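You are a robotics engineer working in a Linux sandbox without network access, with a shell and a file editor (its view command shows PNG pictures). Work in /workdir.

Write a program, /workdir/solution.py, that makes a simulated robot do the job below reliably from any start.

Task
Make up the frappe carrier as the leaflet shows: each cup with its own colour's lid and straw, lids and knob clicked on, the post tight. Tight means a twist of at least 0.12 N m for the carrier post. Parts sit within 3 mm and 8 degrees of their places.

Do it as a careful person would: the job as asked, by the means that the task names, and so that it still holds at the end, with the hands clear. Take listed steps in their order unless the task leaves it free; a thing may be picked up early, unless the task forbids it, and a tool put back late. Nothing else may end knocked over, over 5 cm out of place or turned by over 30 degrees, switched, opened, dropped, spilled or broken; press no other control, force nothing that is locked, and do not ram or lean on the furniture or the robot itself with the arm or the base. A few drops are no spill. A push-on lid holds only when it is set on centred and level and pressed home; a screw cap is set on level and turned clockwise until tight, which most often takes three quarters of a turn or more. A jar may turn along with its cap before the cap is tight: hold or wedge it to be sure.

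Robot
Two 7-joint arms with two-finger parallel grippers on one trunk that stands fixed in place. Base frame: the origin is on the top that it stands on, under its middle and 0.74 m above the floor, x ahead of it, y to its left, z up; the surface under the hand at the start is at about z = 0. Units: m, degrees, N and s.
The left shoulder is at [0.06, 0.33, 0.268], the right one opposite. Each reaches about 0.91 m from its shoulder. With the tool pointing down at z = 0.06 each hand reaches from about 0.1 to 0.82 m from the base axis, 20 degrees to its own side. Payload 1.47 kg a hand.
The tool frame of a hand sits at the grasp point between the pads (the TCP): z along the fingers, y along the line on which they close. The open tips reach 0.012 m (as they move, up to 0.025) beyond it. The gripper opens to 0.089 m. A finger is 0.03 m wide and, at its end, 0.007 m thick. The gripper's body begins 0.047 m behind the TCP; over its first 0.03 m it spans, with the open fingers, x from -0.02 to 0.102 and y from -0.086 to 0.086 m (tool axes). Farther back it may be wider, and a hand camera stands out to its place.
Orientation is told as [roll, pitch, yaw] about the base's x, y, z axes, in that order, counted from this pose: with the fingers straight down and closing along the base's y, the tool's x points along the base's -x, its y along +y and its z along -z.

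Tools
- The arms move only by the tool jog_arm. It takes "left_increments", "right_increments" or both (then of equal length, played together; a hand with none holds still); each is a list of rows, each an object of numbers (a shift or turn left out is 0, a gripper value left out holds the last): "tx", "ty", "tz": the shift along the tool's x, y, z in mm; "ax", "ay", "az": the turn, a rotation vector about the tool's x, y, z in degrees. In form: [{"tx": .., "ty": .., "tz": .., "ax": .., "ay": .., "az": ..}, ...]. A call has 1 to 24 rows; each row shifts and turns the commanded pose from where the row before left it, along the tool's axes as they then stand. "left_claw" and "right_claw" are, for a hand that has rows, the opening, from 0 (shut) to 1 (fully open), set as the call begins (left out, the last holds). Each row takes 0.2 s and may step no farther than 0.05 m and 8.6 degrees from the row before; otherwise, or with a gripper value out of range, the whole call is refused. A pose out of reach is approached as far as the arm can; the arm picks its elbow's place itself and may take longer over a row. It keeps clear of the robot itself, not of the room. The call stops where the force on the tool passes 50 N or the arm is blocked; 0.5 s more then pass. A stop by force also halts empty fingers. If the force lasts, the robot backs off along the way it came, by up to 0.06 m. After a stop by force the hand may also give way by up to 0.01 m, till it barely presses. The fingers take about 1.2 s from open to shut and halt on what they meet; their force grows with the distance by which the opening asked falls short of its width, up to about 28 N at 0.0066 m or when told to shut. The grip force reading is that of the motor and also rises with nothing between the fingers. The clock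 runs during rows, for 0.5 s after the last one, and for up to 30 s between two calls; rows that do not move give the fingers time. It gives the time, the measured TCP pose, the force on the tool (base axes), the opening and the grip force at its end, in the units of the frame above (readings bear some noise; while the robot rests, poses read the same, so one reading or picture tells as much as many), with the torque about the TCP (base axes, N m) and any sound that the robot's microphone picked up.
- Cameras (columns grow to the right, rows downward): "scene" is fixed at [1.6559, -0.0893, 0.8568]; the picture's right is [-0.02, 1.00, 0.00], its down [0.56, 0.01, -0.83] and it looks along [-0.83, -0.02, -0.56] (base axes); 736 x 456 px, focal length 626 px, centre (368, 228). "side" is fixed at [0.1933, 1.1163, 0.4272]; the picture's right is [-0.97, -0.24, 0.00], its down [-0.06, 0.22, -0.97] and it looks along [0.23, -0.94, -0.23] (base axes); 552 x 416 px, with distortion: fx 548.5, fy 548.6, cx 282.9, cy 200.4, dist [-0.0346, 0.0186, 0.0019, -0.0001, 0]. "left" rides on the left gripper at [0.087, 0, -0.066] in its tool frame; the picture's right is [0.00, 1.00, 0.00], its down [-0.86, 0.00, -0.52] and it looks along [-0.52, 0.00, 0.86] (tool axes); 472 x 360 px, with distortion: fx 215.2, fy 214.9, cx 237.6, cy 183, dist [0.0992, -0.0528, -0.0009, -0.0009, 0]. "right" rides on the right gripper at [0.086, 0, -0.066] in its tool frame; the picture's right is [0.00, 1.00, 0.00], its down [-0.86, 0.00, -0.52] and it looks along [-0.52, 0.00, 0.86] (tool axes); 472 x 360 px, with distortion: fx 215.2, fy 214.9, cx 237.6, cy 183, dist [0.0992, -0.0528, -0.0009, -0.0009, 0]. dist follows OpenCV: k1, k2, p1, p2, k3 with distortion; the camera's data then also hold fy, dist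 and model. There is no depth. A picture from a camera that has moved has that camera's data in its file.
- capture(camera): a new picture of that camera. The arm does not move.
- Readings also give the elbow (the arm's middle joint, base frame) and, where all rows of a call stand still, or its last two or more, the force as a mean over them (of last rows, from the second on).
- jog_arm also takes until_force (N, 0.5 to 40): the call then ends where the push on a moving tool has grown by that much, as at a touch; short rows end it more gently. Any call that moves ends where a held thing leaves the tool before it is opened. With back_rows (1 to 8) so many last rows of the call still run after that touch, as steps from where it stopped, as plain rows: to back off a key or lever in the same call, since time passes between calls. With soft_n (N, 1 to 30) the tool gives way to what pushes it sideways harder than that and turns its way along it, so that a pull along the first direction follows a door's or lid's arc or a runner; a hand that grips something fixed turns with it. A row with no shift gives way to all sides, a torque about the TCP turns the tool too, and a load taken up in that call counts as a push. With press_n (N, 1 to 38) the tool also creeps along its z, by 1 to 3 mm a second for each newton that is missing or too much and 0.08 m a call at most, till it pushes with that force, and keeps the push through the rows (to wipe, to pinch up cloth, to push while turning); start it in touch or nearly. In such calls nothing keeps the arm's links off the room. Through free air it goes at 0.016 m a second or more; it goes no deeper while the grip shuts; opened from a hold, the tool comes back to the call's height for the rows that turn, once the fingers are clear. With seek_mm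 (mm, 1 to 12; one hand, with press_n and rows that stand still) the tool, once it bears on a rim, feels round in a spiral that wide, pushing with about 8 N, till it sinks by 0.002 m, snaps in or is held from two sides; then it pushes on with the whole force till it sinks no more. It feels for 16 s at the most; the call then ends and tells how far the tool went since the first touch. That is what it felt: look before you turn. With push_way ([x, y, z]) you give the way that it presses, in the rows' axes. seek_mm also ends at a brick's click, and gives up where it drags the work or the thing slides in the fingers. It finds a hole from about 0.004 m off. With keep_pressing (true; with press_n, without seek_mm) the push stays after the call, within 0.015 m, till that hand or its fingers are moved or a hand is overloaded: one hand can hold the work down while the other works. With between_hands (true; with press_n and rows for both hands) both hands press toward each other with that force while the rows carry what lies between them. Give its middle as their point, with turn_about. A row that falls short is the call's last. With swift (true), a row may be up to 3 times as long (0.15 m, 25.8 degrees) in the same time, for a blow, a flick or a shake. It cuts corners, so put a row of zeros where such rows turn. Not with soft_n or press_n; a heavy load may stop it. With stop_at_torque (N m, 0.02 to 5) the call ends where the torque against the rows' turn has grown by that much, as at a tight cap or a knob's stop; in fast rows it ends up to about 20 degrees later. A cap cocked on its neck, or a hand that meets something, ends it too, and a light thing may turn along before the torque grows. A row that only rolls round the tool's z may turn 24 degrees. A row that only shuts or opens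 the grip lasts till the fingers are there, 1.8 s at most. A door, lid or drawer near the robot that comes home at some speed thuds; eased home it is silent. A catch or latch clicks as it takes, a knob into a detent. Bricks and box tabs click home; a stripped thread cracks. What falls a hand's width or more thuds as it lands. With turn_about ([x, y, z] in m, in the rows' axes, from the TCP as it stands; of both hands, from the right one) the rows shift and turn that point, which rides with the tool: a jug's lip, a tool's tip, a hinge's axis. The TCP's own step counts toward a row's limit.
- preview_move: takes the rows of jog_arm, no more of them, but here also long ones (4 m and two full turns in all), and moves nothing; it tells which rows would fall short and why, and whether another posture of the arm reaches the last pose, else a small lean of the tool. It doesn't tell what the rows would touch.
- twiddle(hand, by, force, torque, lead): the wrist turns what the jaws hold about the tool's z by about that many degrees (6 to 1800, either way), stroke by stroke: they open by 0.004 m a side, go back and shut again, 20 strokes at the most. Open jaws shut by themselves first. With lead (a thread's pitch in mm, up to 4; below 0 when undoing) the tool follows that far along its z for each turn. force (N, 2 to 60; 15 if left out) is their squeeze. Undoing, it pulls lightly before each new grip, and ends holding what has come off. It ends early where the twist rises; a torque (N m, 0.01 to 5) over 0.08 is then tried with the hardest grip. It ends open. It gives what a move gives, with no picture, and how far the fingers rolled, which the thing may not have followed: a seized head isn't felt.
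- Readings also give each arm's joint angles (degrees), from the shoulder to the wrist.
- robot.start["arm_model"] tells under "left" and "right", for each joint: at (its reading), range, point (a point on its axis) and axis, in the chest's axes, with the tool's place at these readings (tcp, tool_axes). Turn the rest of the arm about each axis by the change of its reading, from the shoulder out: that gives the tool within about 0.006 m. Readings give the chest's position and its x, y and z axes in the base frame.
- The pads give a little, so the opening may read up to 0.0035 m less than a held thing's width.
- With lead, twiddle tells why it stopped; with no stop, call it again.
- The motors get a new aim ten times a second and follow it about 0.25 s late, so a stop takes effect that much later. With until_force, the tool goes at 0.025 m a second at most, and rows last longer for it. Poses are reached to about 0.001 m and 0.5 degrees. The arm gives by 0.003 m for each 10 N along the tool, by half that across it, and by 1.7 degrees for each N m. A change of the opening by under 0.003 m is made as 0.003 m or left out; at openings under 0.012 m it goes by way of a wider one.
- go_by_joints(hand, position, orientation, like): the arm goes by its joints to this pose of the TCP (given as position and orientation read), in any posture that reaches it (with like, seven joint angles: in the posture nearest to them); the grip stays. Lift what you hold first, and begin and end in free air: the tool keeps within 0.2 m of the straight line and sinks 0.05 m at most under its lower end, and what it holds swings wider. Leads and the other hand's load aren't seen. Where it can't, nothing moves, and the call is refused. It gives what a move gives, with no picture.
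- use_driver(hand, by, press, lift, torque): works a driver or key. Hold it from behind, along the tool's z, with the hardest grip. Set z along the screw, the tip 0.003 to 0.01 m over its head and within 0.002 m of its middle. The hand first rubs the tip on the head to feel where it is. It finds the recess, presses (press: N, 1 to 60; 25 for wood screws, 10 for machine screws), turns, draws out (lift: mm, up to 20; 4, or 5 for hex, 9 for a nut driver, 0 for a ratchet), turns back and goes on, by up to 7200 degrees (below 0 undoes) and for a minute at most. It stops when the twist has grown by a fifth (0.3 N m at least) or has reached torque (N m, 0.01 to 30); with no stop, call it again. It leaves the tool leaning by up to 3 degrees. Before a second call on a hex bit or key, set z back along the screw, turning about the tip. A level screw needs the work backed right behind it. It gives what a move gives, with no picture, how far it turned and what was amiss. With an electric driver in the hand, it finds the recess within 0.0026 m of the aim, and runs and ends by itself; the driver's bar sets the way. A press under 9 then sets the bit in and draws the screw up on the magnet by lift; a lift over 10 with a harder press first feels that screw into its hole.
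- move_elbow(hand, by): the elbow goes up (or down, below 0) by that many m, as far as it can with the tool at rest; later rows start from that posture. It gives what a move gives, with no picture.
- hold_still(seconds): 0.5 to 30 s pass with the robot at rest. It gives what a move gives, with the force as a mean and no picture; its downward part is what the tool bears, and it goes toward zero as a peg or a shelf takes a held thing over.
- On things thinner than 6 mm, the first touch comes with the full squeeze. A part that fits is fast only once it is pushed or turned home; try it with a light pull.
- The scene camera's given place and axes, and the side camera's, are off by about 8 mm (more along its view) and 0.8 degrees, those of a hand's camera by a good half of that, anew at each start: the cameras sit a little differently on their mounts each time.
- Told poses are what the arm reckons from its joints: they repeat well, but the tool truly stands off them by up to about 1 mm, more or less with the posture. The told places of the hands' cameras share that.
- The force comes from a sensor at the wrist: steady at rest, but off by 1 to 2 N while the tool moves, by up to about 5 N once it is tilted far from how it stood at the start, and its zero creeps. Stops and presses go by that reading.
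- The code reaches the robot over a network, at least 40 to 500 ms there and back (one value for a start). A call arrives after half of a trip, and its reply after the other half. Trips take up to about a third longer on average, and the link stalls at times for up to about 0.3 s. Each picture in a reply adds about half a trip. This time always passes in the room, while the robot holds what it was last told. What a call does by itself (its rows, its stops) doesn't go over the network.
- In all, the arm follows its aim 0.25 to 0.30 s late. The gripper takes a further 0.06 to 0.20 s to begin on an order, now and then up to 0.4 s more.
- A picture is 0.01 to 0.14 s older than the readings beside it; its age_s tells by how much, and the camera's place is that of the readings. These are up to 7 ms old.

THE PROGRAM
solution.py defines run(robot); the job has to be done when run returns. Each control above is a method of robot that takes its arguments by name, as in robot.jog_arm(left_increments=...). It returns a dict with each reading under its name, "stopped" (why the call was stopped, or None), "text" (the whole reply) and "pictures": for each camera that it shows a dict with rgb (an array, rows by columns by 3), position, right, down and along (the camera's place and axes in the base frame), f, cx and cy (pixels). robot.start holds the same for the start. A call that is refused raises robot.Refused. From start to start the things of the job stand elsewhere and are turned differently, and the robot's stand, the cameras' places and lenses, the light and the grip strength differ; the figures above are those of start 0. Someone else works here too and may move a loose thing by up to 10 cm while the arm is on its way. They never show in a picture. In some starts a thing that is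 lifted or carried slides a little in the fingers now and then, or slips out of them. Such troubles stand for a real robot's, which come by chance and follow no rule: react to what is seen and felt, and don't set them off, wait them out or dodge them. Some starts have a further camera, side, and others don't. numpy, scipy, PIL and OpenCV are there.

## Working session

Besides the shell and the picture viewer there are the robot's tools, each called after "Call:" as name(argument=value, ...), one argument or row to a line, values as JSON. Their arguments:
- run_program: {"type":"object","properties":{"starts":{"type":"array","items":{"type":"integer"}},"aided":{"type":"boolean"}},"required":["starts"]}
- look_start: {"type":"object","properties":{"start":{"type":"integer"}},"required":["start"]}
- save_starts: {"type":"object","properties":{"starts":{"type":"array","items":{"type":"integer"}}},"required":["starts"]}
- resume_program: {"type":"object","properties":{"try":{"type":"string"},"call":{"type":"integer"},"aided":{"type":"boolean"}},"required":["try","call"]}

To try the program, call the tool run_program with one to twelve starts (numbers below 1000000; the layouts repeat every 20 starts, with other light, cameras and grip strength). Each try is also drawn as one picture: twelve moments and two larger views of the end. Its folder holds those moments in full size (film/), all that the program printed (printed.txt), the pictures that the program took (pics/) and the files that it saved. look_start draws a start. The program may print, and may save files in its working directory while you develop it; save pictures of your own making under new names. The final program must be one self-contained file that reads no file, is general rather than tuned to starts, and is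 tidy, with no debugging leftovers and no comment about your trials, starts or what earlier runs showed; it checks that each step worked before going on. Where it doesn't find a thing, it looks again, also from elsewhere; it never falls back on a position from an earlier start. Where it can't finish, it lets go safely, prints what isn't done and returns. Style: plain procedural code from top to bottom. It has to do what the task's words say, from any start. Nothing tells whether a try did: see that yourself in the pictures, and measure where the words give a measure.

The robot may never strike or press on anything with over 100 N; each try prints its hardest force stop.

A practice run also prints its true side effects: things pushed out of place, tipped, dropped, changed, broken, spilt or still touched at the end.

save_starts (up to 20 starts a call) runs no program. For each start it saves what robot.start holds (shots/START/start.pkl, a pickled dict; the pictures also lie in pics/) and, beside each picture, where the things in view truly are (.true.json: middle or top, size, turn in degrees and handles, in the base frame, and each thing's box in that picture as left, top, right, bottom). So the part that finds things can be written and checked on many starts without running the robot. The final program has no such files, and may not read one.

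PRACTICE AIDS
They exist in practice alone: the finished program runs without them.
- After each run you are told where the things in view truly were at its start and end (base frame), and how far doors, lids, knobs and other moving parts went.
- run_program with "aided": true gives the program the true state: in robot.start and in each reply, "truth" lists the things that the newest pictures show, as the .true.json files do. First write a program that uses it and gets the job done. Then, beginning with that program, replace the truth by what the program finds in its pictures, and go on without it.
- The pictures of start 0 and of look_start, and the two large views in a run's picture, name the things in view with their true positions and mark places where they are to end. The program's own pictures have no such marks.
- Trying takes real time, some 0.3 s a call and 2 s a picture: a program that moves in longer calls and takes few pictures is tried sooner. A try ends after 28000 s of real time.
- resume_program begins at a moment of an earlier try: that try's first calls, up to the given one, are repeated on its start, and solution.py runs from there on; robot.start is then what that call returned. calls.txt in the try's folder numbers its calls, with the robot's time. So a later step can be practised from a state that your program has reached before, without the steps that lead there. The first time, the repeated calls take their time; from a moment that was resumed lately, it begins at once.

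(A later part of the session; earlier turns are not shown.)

```bash
cd /workdir && cat src/e_job.py
```

```text
# ---------------------------------------------------------------- taking and putting

def seat_of(thing):
    """The part that this one is set on; None if that is the carrier."""
    below = {'knob': 'post', 'lid': thing['colour'] + ' cup', 'straw': thing['colour'] + ' lid'}
    return things[below[thing['kind']]] if thing['kind'] in below else None


def goal(thing):
    """Where the part's foot belongs, and how far above that it begins to go in."""
    kind, below = thing['kind'], seat_of(thing)
    if kind == 'post':
        return on_carrier(0, 0, SLABS['carrier'][2]), 0.011
    if kind == 'knob':
        return below['p'] + 0.15 * below['a'], 0.012
    if kind == 'lid':
        return below['p'] + (size(below)[1] - LID_OVERLAP) * below['a'], LID_OVERLAP
    if kind == 'straw':
        top = below['p'] + size(below)[1] * below['a']
        return np.r_[top[:2], WELL_FLOOR + FLOOR], top[2] - WELL_FLOOR - FLOOR
    well = POT_WELLS[int(thing['name'][-1]) - 1] if kind == 'pot' else {**CUP_WELLS, **TIN_WELLS}[thing['colour']]
    return on_carrier(*well, WELL_FLOOR), SLABS['carrier'][2] - WELL_FLOOR


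@functools.lru_cache(None)
def holds(kind):
    """The ways to hold a part: its foot and axis in tool axes, its width, the tool's lean and a cost."""
    ways, (radii, heights) = [], SHAPES[kind][1:-1].T
    for rank, (height, width, depth) in enumerate(GRIPS[kind]):
        for lean in (0, 10, 20, 30, 45, 60, 75, 90, -10, -20, -30, -45, -60, -75, -90):
            axis = -np.array([np.sin(np.radians(lean)), 0, np.cos(np.radians(lean))])
            for aside in (0, 0.008, -0.008):
                foot = [aside, 0, finger_reach(width) - depth] - height * axis
                points = np.vstack(hand_points(width)) - foot
                along = points @ axis
                room = np.linalg.norm(points - along[:, None] * axis, axis=1) - np.interp(along - 0.001, heights, radii, -1, -1)
                cost = abs(lean) / 100 + 0.25 * rank + 0.3 * (aside != 0) + 3 * (kind == 'post' and (lean, aside) != (0, 0))
                if room.min() > -0.0015:
                    ways.append((foot, axis, width, abs(lean), cost))
    return [np.array(column) for column in zip(*ways)]


def opening(width):
    return min(FULL_GAP, width + 0.014)


def hold_costs(thing, p, a, maps, wanted=True):
    """For each way to hold the part at this pose: the cost of the best tool pose, and that pose."""
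    feet, axes, widths, _, _ = holds(thing['kind'])
    places, turns = tool_poses(p, a, feet, axes)
    costs = np.full(len(places), np.inf)
    chosen = np.repeat(np.broadcast_to(wanted, len(feet)), 24)
    costs[chosen] = pose_costs(places[chosen], turns[chosen], opening(widths.max()), maps)
    best = np.arange(len(feet)) * 24 + costs.reshape(-1, 24).argmin(1)
    return costs[best], places[best], turns[best]


def free_spots(thing, maps):
    """A few level, open spots within easy reach where the part can be set down, the best first."""
    spots = table_spots(0.02, 0)
    round_it = spots[:, None] + 0.05 * level(np.arange(8) * np.pi / 4)[:, :2]
    floor = ground(spots)
    room = [headroom(maps[48], np.dstack([points, np.broadcast_to(0.009, points.shape[:2])])) > 0 for points in (spots[:, None], round_it)]
    costs = np.linalg.norm(spots - thing['p'][:2], axis=1) + 0.4 * ~room[1] + 4 * np.clip(0.12 - on_top(spots), 0, 1)
    for hand in {state['hand'], 'right'}:
        costs += 4 * np.clip(np.abs(np.linalg.norm(spots - shoulder(hand)[:2], axis=1) - 0.47) - 0.12, 0, 1)
    costs[~room[0] | (np.ptp(ground(round_it), axis=1) > 0) | (floor > 0.01)] = np.inf
    chosen = []
    while np.isfinite(costs.min()) and len(chosen) < 3:
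        chosen.append(spots[np.argmin(costs)])
        costs[np.linalg.norm(spots - chosen[-1], axis=1) < 0.09] = np.inf
    return chosen


def resting_poses(thing, maps):
    """How the part can be left at the free spots: standing, or else lying in one of a few directions."""
    shape, spots = SHAPES[thing['kind']], free_spots(thing, maps)
    foot, top = shape[1], shape[np.argmax(shape[:, 0])]
    slope = np.arctan2(top[0] - foot[0], max(top[1], 0.01))
    ways = [(spot, UP) for spot in spots if thing['kind'] != 'straw']
    for spot in spots if thing['kind'] != 'lid' else []:
        headings = np.arctan2(*(shoulder()[:2] - spot)[::-1]) + np.radians([0, 60, -60, 180])
        ways += [(spot, np.cos(slope) * direction + np.sin(slope) * UP) for direction in level(headings)]
    return [(rest(thing, spot[None], axis[None])[0], axis) for spot, axis in ways]


def plan(thing):
    """How to take a part: the tool's pose, the part's width there, and where to leave it if it can't go straight in.

    Only the right hand puts parts in; the left one just brings them nearer. None if there is no way.
    """
    maps = obstacles(thing)
    _, _, widths, leans, own = holds(thing['kind'])
    here, places, turns = hold_costs(thing, thing['p'], thing['a'], maps)
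    there, total, stop = own, here + np.inf, None
    if state['hand'] == 'right':
        there = hold_costs(thing, goal(thing)[0], UP, maps, leans <= LEANS[thing['kind']])[0] + own
        total = here + there
    standing = there
    for foot, axis in resting_poses(thing, maps) if np.isfinite(here.min()) and np.isinf(total.min()) else []:
        costs = hold_costs(thing, foot, axis, maps)[0]
        if np.isfinite((costs + (there if axis[2] > 0.99 else standing)).min()):
            standing = np.minimum(standing, costs) if axis[2] > 0.99 else standing
            total, stop = here + costs + own, (foot, axis)
        if np.isfinite(total.min()):
            break
    best = np.argmin(total)
    return (places[best], turns[best], widths[best], stop) if np.isfinite(total[best]) else None


def choose_hand(thing):
    """Changes over to the hand that can take the part, the right one if it can; returns that hand's plan."""
    working = state['hand']
    for hand in ('right', 'left'):
        state['hand'] = hand
        way = plan(thing)
        state['hand'] = working
        if way and hand != working:
            travel(*ready_pose())
            park()
            state['hand'] = hand
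            go_by_joints(*ready_pose())
            if not state['mount'][hand].any():
                calibrate([])
        if way:
            return way
    seek(thing)
    raise RuntimeError(f"there is no way to take the {thing['name']}")


def take(thing):
    """Grips a part and lifts it off; returns where it has to be set down first, if anywhere."""
    for _ in range(6):
        if thing['p'] is None:
            seek(thing)
        place, turn, width, stop = choose_hand(thing)
        travel(place + 0.06 * UP, turn, opening(width))
        before = thing['p'], thing['a']
        if locate(thing):
            break
    else:
        raise RuntimeError(f"the {thing['name']} can't be made out")
    twist = turned(np.cross(before[1], thing['a']))
    place, turn = thing['p'] + twist @ (place - before[0]), twist @ turn
    follow([(place + 0.055 * UP, turn)])
    thing['moved'], thing['placed'] = state['count'], False
    follow([(place + 0.012 * UP, turn)], step=0.005, until_force=5)
    if reading('position')[2] < place[2] + 0.016:
        follow([(place, turn)], step=0.003, until_force=5)
    if reading('position')[2] > place[2] + 0.003:
        raise RuntimeError(f"the fingers met something on their way to the {thing['name']}")
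    set_gap(0)
    if not 0.5 * width < reading('finger_gap') + 0.001 < width + 0.005:
        raise RuntimeError(f"the fingers did not close on the {thing['name']}")
    place, turn = tool_pose()
    foot, axis = (thing['p'] - place) @ turn, thing['a'] @ turn
    thing['held'], thing['width'] = (foot * [1, 0, 1], unit(axis * [1, 0, 1])), width
    if measure_grip(thing, look()) < 0.3:
        raise RuntimeError(f"what the fingers hold doesn't look like the {thing['name']}")
    if thing['kind'] in ('post', 'straw') and tilt(thing['a']) < 20:
        expect(rise(0.04, step=0.008))
    return stop


def aim(thing, p, a):
    """The tool's pose, nearest to its present one, that puts the held part's foot at p and its axis along a."""
    turn = tool_pose()[1]
    axis = np.cross(turn @ thing['held'][1], a)
    turn = turned(unit(axis) * np.arcsin(min(1, np.linalg.norm(axis)))) @ turn
    return p - turn @ thing['held'][0], turn


def carry(thing, p, a, height):
    """Takes the held part to this height over a pose, with the hand turned so that it can come down; False if it can't."""
    places, turns = tool_poses(p, a, *(np.array([value]) for value in thing['held']))
    costs = pose_costs(places, turns, opening(thing['width']), obstacles())
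    costs += 0.05 * (1 - turns[:, :, 0] @ tool_pose()[1][:, 0])
    if np.isfinite(costs.min()):
        place, turn = places[np.argmin(costs)] + height * UP, turns[np.argmin(costs)]
        if np.linalg.norm(place - reading('position')) > 0.012 or np.trace(turn.T @ tool_pose()[1]) < 2.99:
            travel(place + 0.025 * UP, turn)
        expect(follow([(place, turn)], step=0.005, until_force=5))
    return np.isfinite(costs.min())


def let_go(thing):
    """Opens the fingers and takes the hand up from the part."""
    load()
    thing['held'], thing['moved'] = None, state['count']
    set_gap(opening(thing['width']))
    expect(rise(0.06, step=0.012))


def set_down(thing, stop=None):
    """Leaves the held part at a free spot."""
    for p, a in ([stop] if stop else []) + resting_poses(thing, obstacles()):
        if carry(thing, p, a, 0.025):
            measure_grip(thing, look())
            follow([aim(thing, p + 0.012 * UP, a)], step=0.005, until_force=4)
            follow([aim(thing, p - 0.005 * UP, a)], step=0.0015, until_force=2.5)
            let_go(thing)
            thing['p'], thing['a'] = np.r_[thing['p'][:2], p[2]], a
            return
    raise RuntimeError(f"there is no free spot for the {thing['name']}")


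def line_up(thing):
    """Brings the held part right over its seat, going by pictures of both; False if the grip doesn't allow it."""
    clear = {'lid': 0.035, 'knob': 0.035, 'straw': 0.085}.get(thing['kind'], 0.014)
    for _ in range(5):
        p, depth = goal(thing)
        if tilt(-thing['held'][1]) > LEANS[thing['kind']] or not carry(thing, p, UP, depth + clear):
            return False
        view, expected = look(), thing['p']
        held = measure_grip(thing, view)
        if not measure_carrier(view):
            return False
        if seat_of(thing):
            fit(seat_of(thing), [view], (0.0015, 0.0015, 1e-4, 1e-4, 1e-4, 1e-4))
        if held > 0.3 and np.linalg.norm(goal(thing)[0] - p) + np.linalg.norm(thing['p'] - expected) < 0.005 and tilt(thing['a']) < 4:
            return True
    return False


def lower(thing):
    """Lets the held part down into its seat, feeling for it round the place seen; tells whether it went in."""
    (p, depth), side = goal(thing), tool_pose()[1][:, 1]
    follow([aim(thing, p + (depth + 0.008) * UP, UP)], step=0.005, until_force=4)
    above = depth
    for ahead, aside in PECKS:
        spot = p + (ahead * np.cross(side, UP) + aside * side) / 1000
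        follow([aim(thing, spot + (max(above, depth) + 0.003) * UP, UP)], step=0.002, until_force=4)
        follow([aim(thing, spot + (depth - 0.008) * UP, UP)], step=0.0012, until_force=3)
        above = load()['p'][2] - p[2]
        if above < depth + (0.004 if thing['kind'] == 'lid' else -0.004):
            break
        if above > depth + 0.012:
            return False
    else:
        return False
    if above > 0.015 and follow([aim(thing, spot + 0.008 * UP, UP)], step=0.005, until_force=4):
        return False
    follow([aim(thing, spot - 0.004 * UP, UP)], step=0.0012, until_force=3)
    return thing['kind'] == 'lid' or load()['p'][2] - p[2] < 0.007


def press():
    """Pushes down, harder each time, until a click is heard; tells whether one was."""
    for force in (13, 20, 28, 36):
        if not state['clicked']:
            rise(-0.006 - 0.0006 * force, step=0.0012, until_force=force)
    rise(min(0.012, max(0, reading('contact_force')[2]) * 0.0003), step=0.003)
    return state['clicked']


def press_knob(knob):
    """Pushes the knob home with the shut fingers: it takes more than the pads can hold it against."""
    turn = upright_tool(swing(*tool_pose()[::-1])[3])
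    touch = knob['p'] + (size(knob)[1] + finger_reach(0)) * UP
    expect(follow([(touch + 0.03 * UP, turn)], step=0.01, claw=0))
    set_gap(0)
    follow([(touch - 0.005 * UP, turn)], step=0.002, until_force=3)
    home = press()
    expect(rise(0.06, step=0.012, claw=opening(knob['width'])))
    return home


def tighten(post):
    """Screws the held post down until the wrist feels it tight; the fingers end open."""
    load()
    post['held'] = None
    for turn in (1000, 120, 120, 120, 120, 120, 120):
        if 'torque asked' in str(call('twiddle', hand=state['hand'], by=turn, lead=1.25, torque=0.17)['stopped']):
            return True
    return False


def measure_seat(thing, views):
    """Measures a part that was let go at its goal; tells how well it fits there."""
    measure_carrier(views[-1])
    p = goal(thing)[0]
    thing['p'], thing['a'] = p, UP
    fit(thing, views, (0.003, 0.003, 0.001, 0.01, 0.01, 0.01), (4, 3, 2, 1.5))
    if np.linalg.norm(thing['p'] - p) > 0.004 or tilt(thing['a']) > 5 or thing['kind'] in ('post', 'knob'):
        thing['p'], thing['a'] = p, UP
    return match(thing, views)[0]


def sits(thing):
    """Looks whether a part stands in its place; where a picture leaves a doubt, from more sides."""
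    views, thing['placed'] = [look()], True
    while measure_seat(thing, views) < 0.45:
        if len(views) == 3:
            score, thing['placed'] = match(thing, views)[0], False
            found = find(thing, views, spots_round(thing['p'], 0.12, 0.003), 1)
            if found[0] > max(0.45, score + 0.12):
                adopt(thing, found, views)
                return False
            return score > 0.27
        views.append(look_at(middle(thing), 0.22, views))
    return True


def put_in(thing):
    """Puts the held part in its place and makes it fast; False if it has to be gripped anew first."""
    kind = thing['kind']
    for _ in range(3):
        if not line_up(thing):
            return False
        state['clicked'] = False
        if lower(thing) and (kind != 'lid' or press()):
            break
        print(f"The {thing['name']} did not go in; trying again.")
        expect(rise(goal(thing)[1] + 0.01, step=0.008))
    else:
        return False
    foot, axis = thing['held']
    in_line = tilt(-axis) < 4 and np.linalg.norm(np.cross(foot, axis)) < 0.004
    fast = kind == 'lid' or kind == 'post' and in_line and tighten(thing)
    let_go(thing)
    if fast or kind == 'knob' and press_knob(thing):
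        thing['placed'] = True
        measure_seat(thing, [look()])
    elif kind not in ('post', 'knob'):
        thing['placed'] = sits(thing)
    return True


def recover():
    """After a mishap: frees the hand, keeping a part that it still holds, and looks for one that fell."""
    thing = load()
    if not thing:
        set_gap(reading('finger_gap') + 0.012)
        rise(0.07, step=0.012)
    elif reading('finger_gap') > 0.4 * thing['width']:
        rise(0.04, step=0.01)
    else:
        thing['held'], thing['moved'] = None, state['count']
        over_seat = np.linalg.norm((thing['p'] - goal(thing)[0])[:2]) < 0.012
        rise(0.05, step=0.02, claw=opening(thing['width']))
        seated = over_seat and sits(thing)
        thing['placed'] = seated and thing['kind'] not in ('post', 'knob', 'lid')
        if not seated:
            seek(thing)


def give_up():
    """Leaves a part that the hand still holds at a free spot, or else on what is below it."""
    thing = load()
    try:
        if thing:
            set_down(thing)
    except TROUBLES:
        if load():
            rise(-reading('position')[2], step=0.005, until_force=3)
            let_go(thing)


def bring(thing):
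    """Brings one part to its place, by way of free spots where the grip has to change."""
    mishap = False
    for _ in range(10):
        try:
            if mishap:
                mishap = False
                recover()
            elif thing.get('held'):
                if state['hand'] == 'left' or not put_in(thing):
                    set_down(thing)
            else:
                stop = take(thing)
                if stop or not put_in(thing):
                    set_down(thing, stop)
        except TROUBLES as trouble:
            print(f"{thing['name']}: {trouble}")
            mishap = True
        if thing.get('placed'):
            return True
    give_up()
    return False


def run(robot):
    state.update(robot=robot, reply=robot.start, count=0, views=[], barred=[], fixtures=list(STAND), clicked=False,
                 mount={name: np.zeros(6) for name in ('left', 'right', 'scene')},
                 white={name: np.array([133.0, 122.0, 110.0]) for name in ('left', 'right', 'scene')})
    list_things()
    try:
        for state['hand'] in ('right', 'left'):
            rise(max(0, 0.4 - reading('position')[2]))
        park()
        state['hand'] = 'right'
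        go_by_joints(*ready_pose())
        survey()
        for kind in ('post', 'knob', 'pot', 'tin', 'cup', 'lid', 'straw'):
            waiting = [thing for thing in things.values() if thing['kind'] == kind]
            for _ in range(2):  # What stood in the way of a part may be gone by the second round.
                waiting = [thing for thing in waiting if not bring(thing)]
            if waiting:
                break
        travel(*ready_pose())
    except TROUBLES as trouble:
        print(f'Stopping: {trouble}')
    missing = [thing['name'] for thing in things.values() if thing['kind'] in SHAPES and not thing.get('placed')]
    print('Not done: ' + ', '.join(missing) if missing else 'All parts are in place.')
```

```bash
cd /workdir && cat wrap.py mk.py L dev.py fake.py ed.py; ls runs | tail -20
```

```text
# dev wrapper: runs the built program with logging (not part of the final program)
import os
os.environ['OMP_NUM_THREADS']=os.environ['OPENBLAS_NUM_THREADS']='1'
import copy,sys,time,pickle,traceback,types,builtins
sys.path.insert(0,'/workdir')
import numpy as np, cv2
cv2.setNumThreads(1)
import dev
def make(src):
    M=types.ModuleType('main'); open('built.py','w').write(src); exec(compile(src,'built.py','exec'),M.__dict__); return M
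def run_logged(robot,src,entry=None):
    M=make(src); TX=open('texts.txt','w',buffering=1); SN=[]; M.log=lambda *a: log(*a); F=open('log.txt','w',buffering=1); D={'depth':0,'truth':[],'n':0,'t0':time.time(),'view':None}
    def log(*a): print(f"{D['n']:4d} {M.state.get('reply',{}).get('clock',0):6.1f}"+' '*D['depth'],*a,file=F)
    def short(x):
        if isinstance(x,dict): return x.get('name') or 'v%s'%x.get('number')
        if isinstance(x,np.ndarray): return str(x.round(4).tolist()) if x.size<=3 else '..'
        if isinstance(x,(tuple,list)): return '('+','.join(short(y) for y in x[:4])+')'
        if isinstance(x,(float,np.floating)): return '%.4f'%x
        return str(x)
    class R:
        start=robot.start; Refused=robot.Refused
        def __getattr__(s,name):
            def f(**k):
                try: r=getattr(robot,name)(**k)
                finally: D['n']+=1
                if name=='capture': D['truth']=r.get('truth',[]) or []; return r
                TX.write('%d %s\n'%(D['n'],' | '.join(l for l in r['text'].split('\n') if not l.startswith(('left_','right_','chest','clock')))))
                h=M.state['hand']; rows=k.get(h+'_increments')
                log('>',name,len(rows) if rows else '',{a:round(b,2) for a,b in k.items() if isinstance(b,(int,float))} or '',r[h+'_position'],r[h+'_orientation'],'gap',r[h+'_finger_gap'],'F',r[h+'_contact_force'],'q',[round(x) for x in r[h+'_joint angles']],r.get('heard') or '',('STOP '+r['stopped']) if r['stopped'] else '')
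                return r
            return f
    def err(t):
        if t['p'] is None or t['kind'] not in M.SHAPES: return ''
        q=dev.true_for(M,t,D['truth']) if D['truth'] else None
        o=f"p {t['p'].round(4)} tilt {M.tilt(t['a']):.1f}"
        if t.get('held'): o+=f" held {(t['held'][0]*1000).round(1)} {np.degrees(np.arctan2(-t['held'][1][0],-t['held'][1][2])):.1f}"
        return o+(f" ERR {((M.middle(t)-q['centre'])*1000).round(1)} true tilt {q['tilt']}" if q else '')
    def wrap(name,pic=False):
        g=getattr(M,name)
        def f(*a,**k):
            if name not in QUIET: log(name,*[short(x) for x in a[:2]])
            if pic or name=='look_at': pre=copy.deepcopy((M.things,M.state['mount'],M.state['white'],M.state['fixtures']))
            D['depth']+=1; t0=time.process_time()
            try: r=g(*a,**k)
            finally: D['depth']-=1
            t=a[0] if a and isinstance(a[0],dict) and 'kind' in a[0] else None; extra=''
            if name=='look': D['view']=r; D['vn']=D['n']; D['k']=D.get('k',0)+1; return r
            if pic and D['view'] is not None and D['view']['tool']:
                v=D['view']; c=t or M.things['carrier']
                if c['p'] is not None: extra='m %.2f/%.1f v%d'%(*M.match(c,[v]),v['number'])
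                if name=='measure_carrier': extra+=f" c {c['p'][:2].round(4)} {np.degrees(np.arctan2(c['a'][1],c['a'][0])):.2f}"
                SN.append(dict(what=name,name=c['name'],n=D['vn'],k=D['k'],number=v['number'],hand=v['hand'],tool=v['tool'],gap=v['gap'],pre=pre,truth=D['truth'])); pickle.dump(SN,open('snaps.pkl','wb'))
                cv2.imwrite('v%03d.jpg'%v['number'],dev.draw(M,v,M.things.values(),2),[1,88])
            log('=',name,short(r),t['name'] if t else '',err(t) if t else '',extra,'cpu %.1f'%(time.process_time()-t0) if time.process_time()-t0>2 else '')
            if name=='survey':
                log('mount',{h:(m*1000).round(1).tolist() for h,m in M.state['mount'].items()},M.state['white'])
                try: D['truth']=D['all']
                except KeyError: pass
                for x in M.things.values(): log('  ',x['name'],'%.2f'%x.get('score',0),err(x) or short((x['p'],x['a'])))
            if name in('survey','bring'):
                keep={k:v for k,v in M.state.items() if k not in('robot','views','reply')}
                pickle.dump((M.things,keep),open('state_%d.pkl'%D['n'],'wb'))
                if name=='bring': log('CHECKPOINT',D['n'],t['name'])
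            return r
        setattr(M,name,f)
    QUIET={'look','adopt','measure_grip','measure_carrier','plan','measure_seat','sits','locate','find'}
    for n in 'survey seek take plan set_down line_up lower press press_knob sits calibrate give_up tighten put_in recover bring adopt look look_at find'.split():
        if hasattr(M,n): wrap(n)
    for n in 'locate measure_grip measure_carrier measure_seat'.split(): wrap(n,True)
    D['all']=robot.start.get('truth') or []
    def pr(*a): log('PRINT',*a); builtins.print(*a)
    M.print=pr
    try: (entry or (lambda M,r:M.run(r)))(M,R())
    except Exception: log(traceback.format_exc()); builtins.print(traceback.format_exc()[-600:])
    log('END cpu %.0f real %.0f'%(time.process_time(),time.time()-D['t0']))
import sys; sys.path.insert(0,'/workdir')
import dev
src=dev.build(); compile(src,'x','exec')
if sys.argv[1:]==['final']: open('/workdir/solution.py','w').write(src)
else:
    extra=open(sys.argv[1]).read() if sys.argv[1:] else 'entry=None\n'
    open('/workdir/solution.py','w').write("import sys\nsys.path.insert(0,'/workdir')\nimport wrap\nSRC="+repr(src)+"\n"+extra+"def run(robot):\n    wrap.run_logged(robot,SRC,entry)\n")
#!/bin/bash
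# L run from to : compact log
awk -v a=${2:-0} -v b=${3:-99999} '$1+0>=a && $1+0<=b' /workdir/runs/$1/log.txt | grep -v "= adopt\|= find" | sed -e 's/(right hand)//; s/; the commanded.*//; s/the force on the tool //; s/changed by as much as was asked/touch/; s/stopped in //; s/right_claw/claw/; s/jog_arm/j/; s/until_force/uf/; s/true tilt/tt/; s/, /,/g; s/  */ /g; s/ q \[[^]]*\]//' | cut -c1-${W:-190}
import sys,glob,pickle,time,types,json
sys.path.insert(0,'/workdir')
import numpy as np, cv2
from tools import sheet,truth,start
np.set_printoptions(precision=4,suppress=True,linewidth=200)
def build():
    return ''.join(open(f).read() for f in sorted(glob.glob('/workdir/src/[a-z]_*.py')))
def load():
    src=build(); open('/workdir/tmp/built.py','w').write(src)
    M=types.ModuleType('main'); exec(compile(src,'/workdir/tmp/built.py','exec'),M.__dict__); return M
def tool_of(M,pic):
    C=np.stack([pic['right'],pic['down'],pic['along']],1)
    s,c=np.sin(np.radians(31)),np.cos(np.radians(31))
    Ct=np.array([[0,1,0],[-c,0,-s],[-s,0,c]]).T
    R=C@Ct.T
    return np.array(pic['position'])-R@[0.086,0,-0.066],R
def survey_views(M,run):
    return [M.make_view(h,r['pictures'][h],tool_of(M,r['pictures'][h]) if h!='scene' else None,0.0887) for h,r in pickle.load(open(f'/workdir/runs/{run}/log.pkl','rb')) if h!='left']
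def draw(M,view,ths,sc=2,cov=None):
    o=cv2.resize(np.clip(view['image'][:,:,::-1]*1.2,0,255).astype(np.uint8),None,fx=sc,fy=sc,interpolation=cv2.INTER_CUBIC)
    for t in ths:
        if t['p'] is None or t['kind']=='rack': continue
        X,T,w,paints=M.outline(t['kind'],t['p'][None],t['a'][None],M.camera(view)[0],120 if t['kind'] in M.SHAPES else 300)
        uv=M.project(view,X); hid=M.sample(M.cover(view,t),uv,9)[0]<X[0,:,2]
        for (x,y),k,h in zip(uv[0,:-len(paints)],w[0],hid):
            if k>0 and abs(x)<2000 and abs(y)<2000: cv2.circle(o,(int(round((x+0.5)*sc-0.5)),int(round((y+0.5)*sc-0.5))),1 if sc>2 else 0,(0,255,0) if h else (255,0,255),-1)
    if cov is not None:
        m=cv2.resize((M.cover(view,cov)>5).astype(np.uint8),None,fx=sc,fy=sc); o[cv2.morphologyEx(m,cv2.MORPH_GRADIENT,np.ones((2,2)))>0]=(0,255,255)
    return o
def true_for(M,t,T):
    key={'cup':t['colour']+' frappe cup','straw':t['colour']+' drinking straw','pot':'milk portion pot','tin':t['name'],'knob':'carrying knob','post':'carrier post'}.get(t['kind'])
    c=[x for x in T if x['name']==key]
    if not c or t['p'] is None: return None
    return min(c,key=lambda x:np.linalg.norm(x['centre']-M.middle(t)))
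def pic_of(run,n,hand='right'):
    from PIL import Image
    import os
    f=sorted([x for x in glob.glob(f'/workdir/runs/{run}/pics/*.png') if not os.path.basename(x).startswith('000')],key=lambda x:int(os.path.basename(x).split('_')[0]))[n-1]
    d=json.load(open(f[:-3]+'json')); d['rgb']=np.array(Image.open(f).convert('RGB')); return d
def snaps(run): return pickle.load(open(f'/workdir/runs/{run}/snaps.pkl','rb'))
def restore(M,run,s):
    import copy
    th,mount,white,fx=copy.deepcopy(s['pre']); M.things.clear(); M.things.update(th); M.state.update(mount=mount,white=white,fixtures=fx,hand=s['hand'])
    v=M.make_view(s['hand'],pic_of(run,s.get('k',s['number']),s['hand']),s['tool'],s['gap']); v['number']=s['number']
    for t in M.parts():
        if t.get('held'): v['load']=M.slices(t)
    return v
def all_views(M,run,upto=99):
    import os
    n=len([x for x in glob.glob(f'/workdir/runs/{run}/pics/*.png') if not os.path.basename(x).startswith('000')]); out=[]
    for k in range(2,min(n,upto)+1):
        p=pic_of(run,k)
        if p['rgb'].shape[1]!=472: continue
        v=M.make_view('right',p,tool_of(M,p),0.0887); v['number']=k; out.append(v)
    return out
def load_state(M,run,which=0):
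    f=sorted(glob.glob(f'/workdir/runs/{run}/state_*.pkl'),key=lambda x:int(x.split('_')[-1][:-4]))[which]
    th,st=pickle.load(open(f,'rb')); M.things.clear(); M.things.update(th); M.state.update(st)
# kinematic stand-in for offline planning tests
from dev import *
class Fake:
    class Refused(Exception): pass
    def __init__(s,n): s.start=start(n)
def setup(M,s):
    import os
    r=Fake(s)
    if os.path.exists(f'/workdir/tmp/su{s}.pkl'):
        th,st=pickle.load(open(f'/workdir/tmp/su{s}.pkl','rb')); M.things.clear(); M.things.update(th); M.state.update(st)
        M.state.update(fixtures=list(M.STAND)); T=truth(s)
        for t in M.things.values():
            if t['kind'] in('straw','tin','knob'):
                q=true_for(M,t,T); t['a']=M.UP; t['p']=np.array(q['centre'])-[0,0,M.size(t)[1]/2]
        P=np.array([t['p'] for t in M.things.values() if t['kind']=='straw'])*[1,1,0]; M.things['rack'].update(p=P.mean(0),a=M.unit(P[1]-P[3]))
    else: load_state(M,f'010_start{s}')
    M.state.update(robot=r,reply=r.start,hand='right',count=0,views=[],barred=[])
def plan_all(M):
    o=''
    for kind in ('post','knob','pot','tin','cup','lid','straw'):
        for t in [t for t in M.things.values() if t['kind']==kind and not t.get('placed')]:
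            o+=f" | {t['name'][0]}{kind}"
            for k in range(5):
                if t['p'] is None: o+=' NONE'; break
                for M.state['hand'] in ('right','left'):
                    w=M.plan(t)
                    if w: break
                if not w: o+=' FAIL'; break
                p,R,w,stop=w
                a=t['a']@R; o+=f" {'L'*(M.state['hand']=='left')}t{M.tilt(-R[:,2]):.0f}/{np.degrees(np.arctan2(-a[0],-a[2])):.0f}"
                if not stop: break
                t['p'],t['a']=stop; o+=f" >{t['p'][:2].round(2)}{M.tilt(t['a']):.0f}"
            t['p'],t['a'],t['placed']=M.goal(t)[0],M.UP,True
    return o
if __name__=='__main__':
    M=load()
    for s in map(int,sys.argv[1:]):
        setup(M,s); t0=time.time()
        if s==13: M.things['leaflet'].update(p=np.array([0.5052,-0.409,0]),a=M.level(2.4392))
        print(s,plan_all(M),round(time.time()-t0),flush=True)
def sub(f,a,b,n=1):
    f='/workdir/src/'+{'a':'a_kit','b':'b_see','c':'c_arm','d':'d_look','e':'e_job'}[f]+'.py' if len(f)==1 else f
    s=open(f).read(); assert s.count(a)==n,(f,a,s.count(a)); open(f,'w').write(s.replace(a,b))
def func(f,name,new):
    import re
    f='/workdir/src/'+{'a':'a_kit','b':'b_see','c':'c_arm','d':'d_look','e':'e_job'}[f]+'.py'
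    s=open(f).read(); m=re.search(r'^def %s\(.*?(?=\n\n\n|\Z)'%name,s,re.S|re.M); assert m,name
    tail=s[m.end():]; new=new.strip('\n')
    open(f,'w').write(s[:m.start()]+(new+(tail or '\n') if new else tail.lstrip('\n')))
008_start14
008_start16
008_start3
008_start9
009_start0
010_start0
010_start11
010_start14
010_start16
010_start3
010_start9
011_start5
012_start21
012_start22
012_start23
012_start24
012_start25
012_start26
012_start27
012_start33
```

View /workdir/start0/pics/000_scene.png

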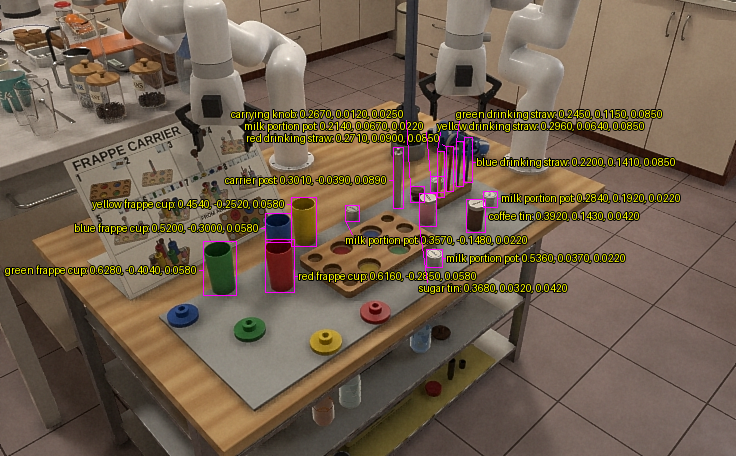

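```bash
cd /workdir && ls runs/012_start22 | head -20 | tr '\n' ' '; ls runs/012_start22/film; cat runs/012_start22/printed.txt | tail -30; grep -n "CHECKPOINT" runs/012_start22/log.txt
```

```text
built.py calls.txt film film.png log.txt pics printed.txt snaps.pkl solution.py state_131.pkl state_149.pkl state_168.pkl state_187.pkl state_205.pkl state_223.pkl state_248.pkl state_295.pkl state_31.pkl state_322.pkl state_341.pkl 00_0s.png
01_27s.png
02_60s.png
03_122s.png
04_212s.png
05_277s.png
06_344s.png
07_429s.png
08_531s.png
09_659s.png
10_817s.png
11_1005s.png
The knob did not go in; trying again.
blue cup: the arm fell short
blue cup: the arm fell short
blue cup: the arm fell short
blue cup: the arm fell short
blue cup: the arm fell short
blue cup: the arm fell short
blue cup: the arm fell short
blue cup: the arm fell short
blue cup: the arm fell short
blue cup: the arm fell short
Not done: blue cup, red lid, yellow lid, green lid, blue lid, red straw, yellow straw, green straw, blue straw
128:  52  235.9 CHECKPOINT 52 post
236: 131  379.9 CHECKPOINT 131 knob
269: 149  416.4 CHECKPOINT 149 milk pot 1
304: 168  456.0 CHECKPOINT 168 milk pot 2
338: 187  492.8 CHECKPOINT 187 milk pot 3
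371: 205  524.7 CHECKPOINT 205 milk pot 4
404: 223  555.6 CHECKPOINT 223 sugar tin
449: 248  616.5 CHECKPOINT 248 coffee tin
526: 295  720.6 CHECKPOINT 295 red cup
573: 322  786.3 CHECKPOINT 322 yellow cup
607: 341  825.5 CHECKPOINT 341 green cup
668: 368  886.8 CHECKPOINT 368 blue cup
751: 409 1001.5 CHECKPOINT 409 blue cup
```

```bash
cd /workdir && ls runs/012_start22/*.png runs/012_start22/*.txt runs/012_start22/*.json 2>/dev/null; W=230 ./L 012_start22 0 30 | head -70
```

```text
runs/012_start22/calls.txt
runs/012_start22/film.png
runs/012_start22/log.txt
runs/012_start22/printed.txt
runs/012_start22/texts.txt
 1 0.0 > j 2 [0.3348,-0.2011,0.4] [-0.1,0.1,0.1] gap 0.0888 F [-0.2,0.0,-0.1] 
 2 1.7 > j 3 [0.3784,0.0985,0.4] [0.0,0.0,0.0] gap 0.0888 F [-0.1,-0.2,0.2] 
 3 3.0 > go_by_joints [-0.176,0.6531,0.4199] [0.2,-0.1,-54.0] gap 0.0888 F [0.0,0.0,0.0] 
 4 7.5 > go_by_joints [0.3098,-0.2299,0.4196] [0.0,0.0,-157.2] gap 0.0888 F [-0.2,-0.1,0.0] 
 4 11.1 survey
 5 11.1 look_at [0.5284,-0.0984,0.0] 0.4000
 6 11.1 > j 15 {'claw': 1.0} [0.5731,-0.0981,0.36] [0.0,14.9,-179.8] gap 0.0888 F [-0.4,-0.3,-0.5] 
 7 18.5 = look_at v2 
 7 18.5 calibrate (v2)
 7 18.5 look_at [0.5064,-0.1016,0.0] 0.3000
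 8 18.5 > j 14 {'claw': 1.0} [0.5029,-0.0611,0.23] [14.1,1.0,-115.3] gap 0.0888 F [0.1,-0.2,-0.2] 
 9 26.7 > j 14 {'claw': 1.0} [0.4252,-0.0196,0.2302] [0.1,-15.1,-45.0] gap 0.0888 F [-0.1,-0.3,-0.1] 
 10 30.2 = look_at v3 
 10 30.2 look_at [0.5064,-0.1016,0.0] 0.3000
 11 30.2 > j 22 {'claw': 1.0} [0.4518,-0.1234,0.2304] [-1.9,7.4,-174.2] gap 0.0888 F [-0.1,-0.2,-0.3] 
 12 36.3 > j 21 {'claw': 1.0} [0.4752,-0.2134,0.2301] [0.1,-15.2,74.8] gap 0.0888 F [-0.1,-0.4,-0.4] 
 13 41.2 = look_at v4 
 13 41.2 look_at [0.5064,-0.1016,0.0] 0.3000
 14 41.2 > j 17 {'claw': 1.0} [0.5094,-0.0909,0.2296] [1.5,-0.1,173.4] gap 0.0888 F [0.1,-0.2,0.2] 
 15 46.3 > j 16 {'claw': 1.0} [0.5374,0.0101,0.2291] [0.1,-15.3,-105.2] gap 0.0888 F [0.0,-0.1,0.2] 
 16 50.2 = look_at v5 
 16 50.2 = calibrate None cpu 2.1
 16 50.2 look_at [0.7161,-0.2889,-0.0] 0.3400
 17 50.2 > j 13 {'claw': 1.0} [0.6927,-0.2027,0.2294] [0.2,0.1,-75.1] gap 0.0888 F [0.0,0.0,-0.1] 
 18 54.8 = look_at v6 
 18 54.8 look_at [0.7161,-0.2889,-0.0] 0.3400
 19 54.8 > j 18 {'claw': 1.0} [0.7055,-0.2979,0.2291] [0.1,-0.3,178.4] gap 0.0888 F [-0.4,0.0,-0.4] 
 20 60.3 > j 17 {'claw': 1.0} [0.7159,-0.3779,0.2302] [0.1,0.1,90.0] gap 0.0888 F [0.2,-0.3,0.2] 
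 21 64.4 = look_at v7 
 21 64.4 look_at [0.7161,-0.2889,-0.0] 0.3400
 22 64.4 > j 12 {'claw': 1.0} [0.5903,-0.3612,0.2303] [0.0,-14.8,29.8] gap 0.0888 F [-0.2,-0.5,-0.2] 
 23 68.4 = look_at v8 
 23 68.4 look_at [0.3192,0.1062,-0.0] 0.3400
 24 68.4 > j 13 {'claw': 1.0} [0.4857,-0.1107,0.2301] [-6.2,-1.7,106.4] gap 0.0888 F [0.0,-0.5,-0.2] 
 25 72.7 > j 12 {'claw': 1.0} [0.4051,0.0827,0.2307] [-0.1,0.0,165.1] gap 0.0888 F [0.0,-0.3,-0.1] 
 26 75.9 = look_at v9 
 26 75.9 look_at [0.3192,0.1062,-0.0] 0.3400
 27 75.9 > j 14 {'claw': 1.0} [0.3217,0.1313,0.2305] [0.1,0.2,-110.9] gap 0.0888 F [0.2,-0.4,0.2] 
 28 80.4 > j 13 {'claw': 1.0} [0.256,0.1694,0.2299] [0.0,0.2,-44.9] gap 0.0888 F [-0.1,-0.1,-0.1] 
 29 83.7 = look_at v10 
 29 83.7 look_at [0.3192,0.1062,-0.0] 0.3400
 30 83.7 > j 15 {'claw': 1.0} [0.1936,0.0336,0.2304] [0.0,-15.3,30.0] gap 0.0888 F [-0.2,-0.4,-0.4] 
```

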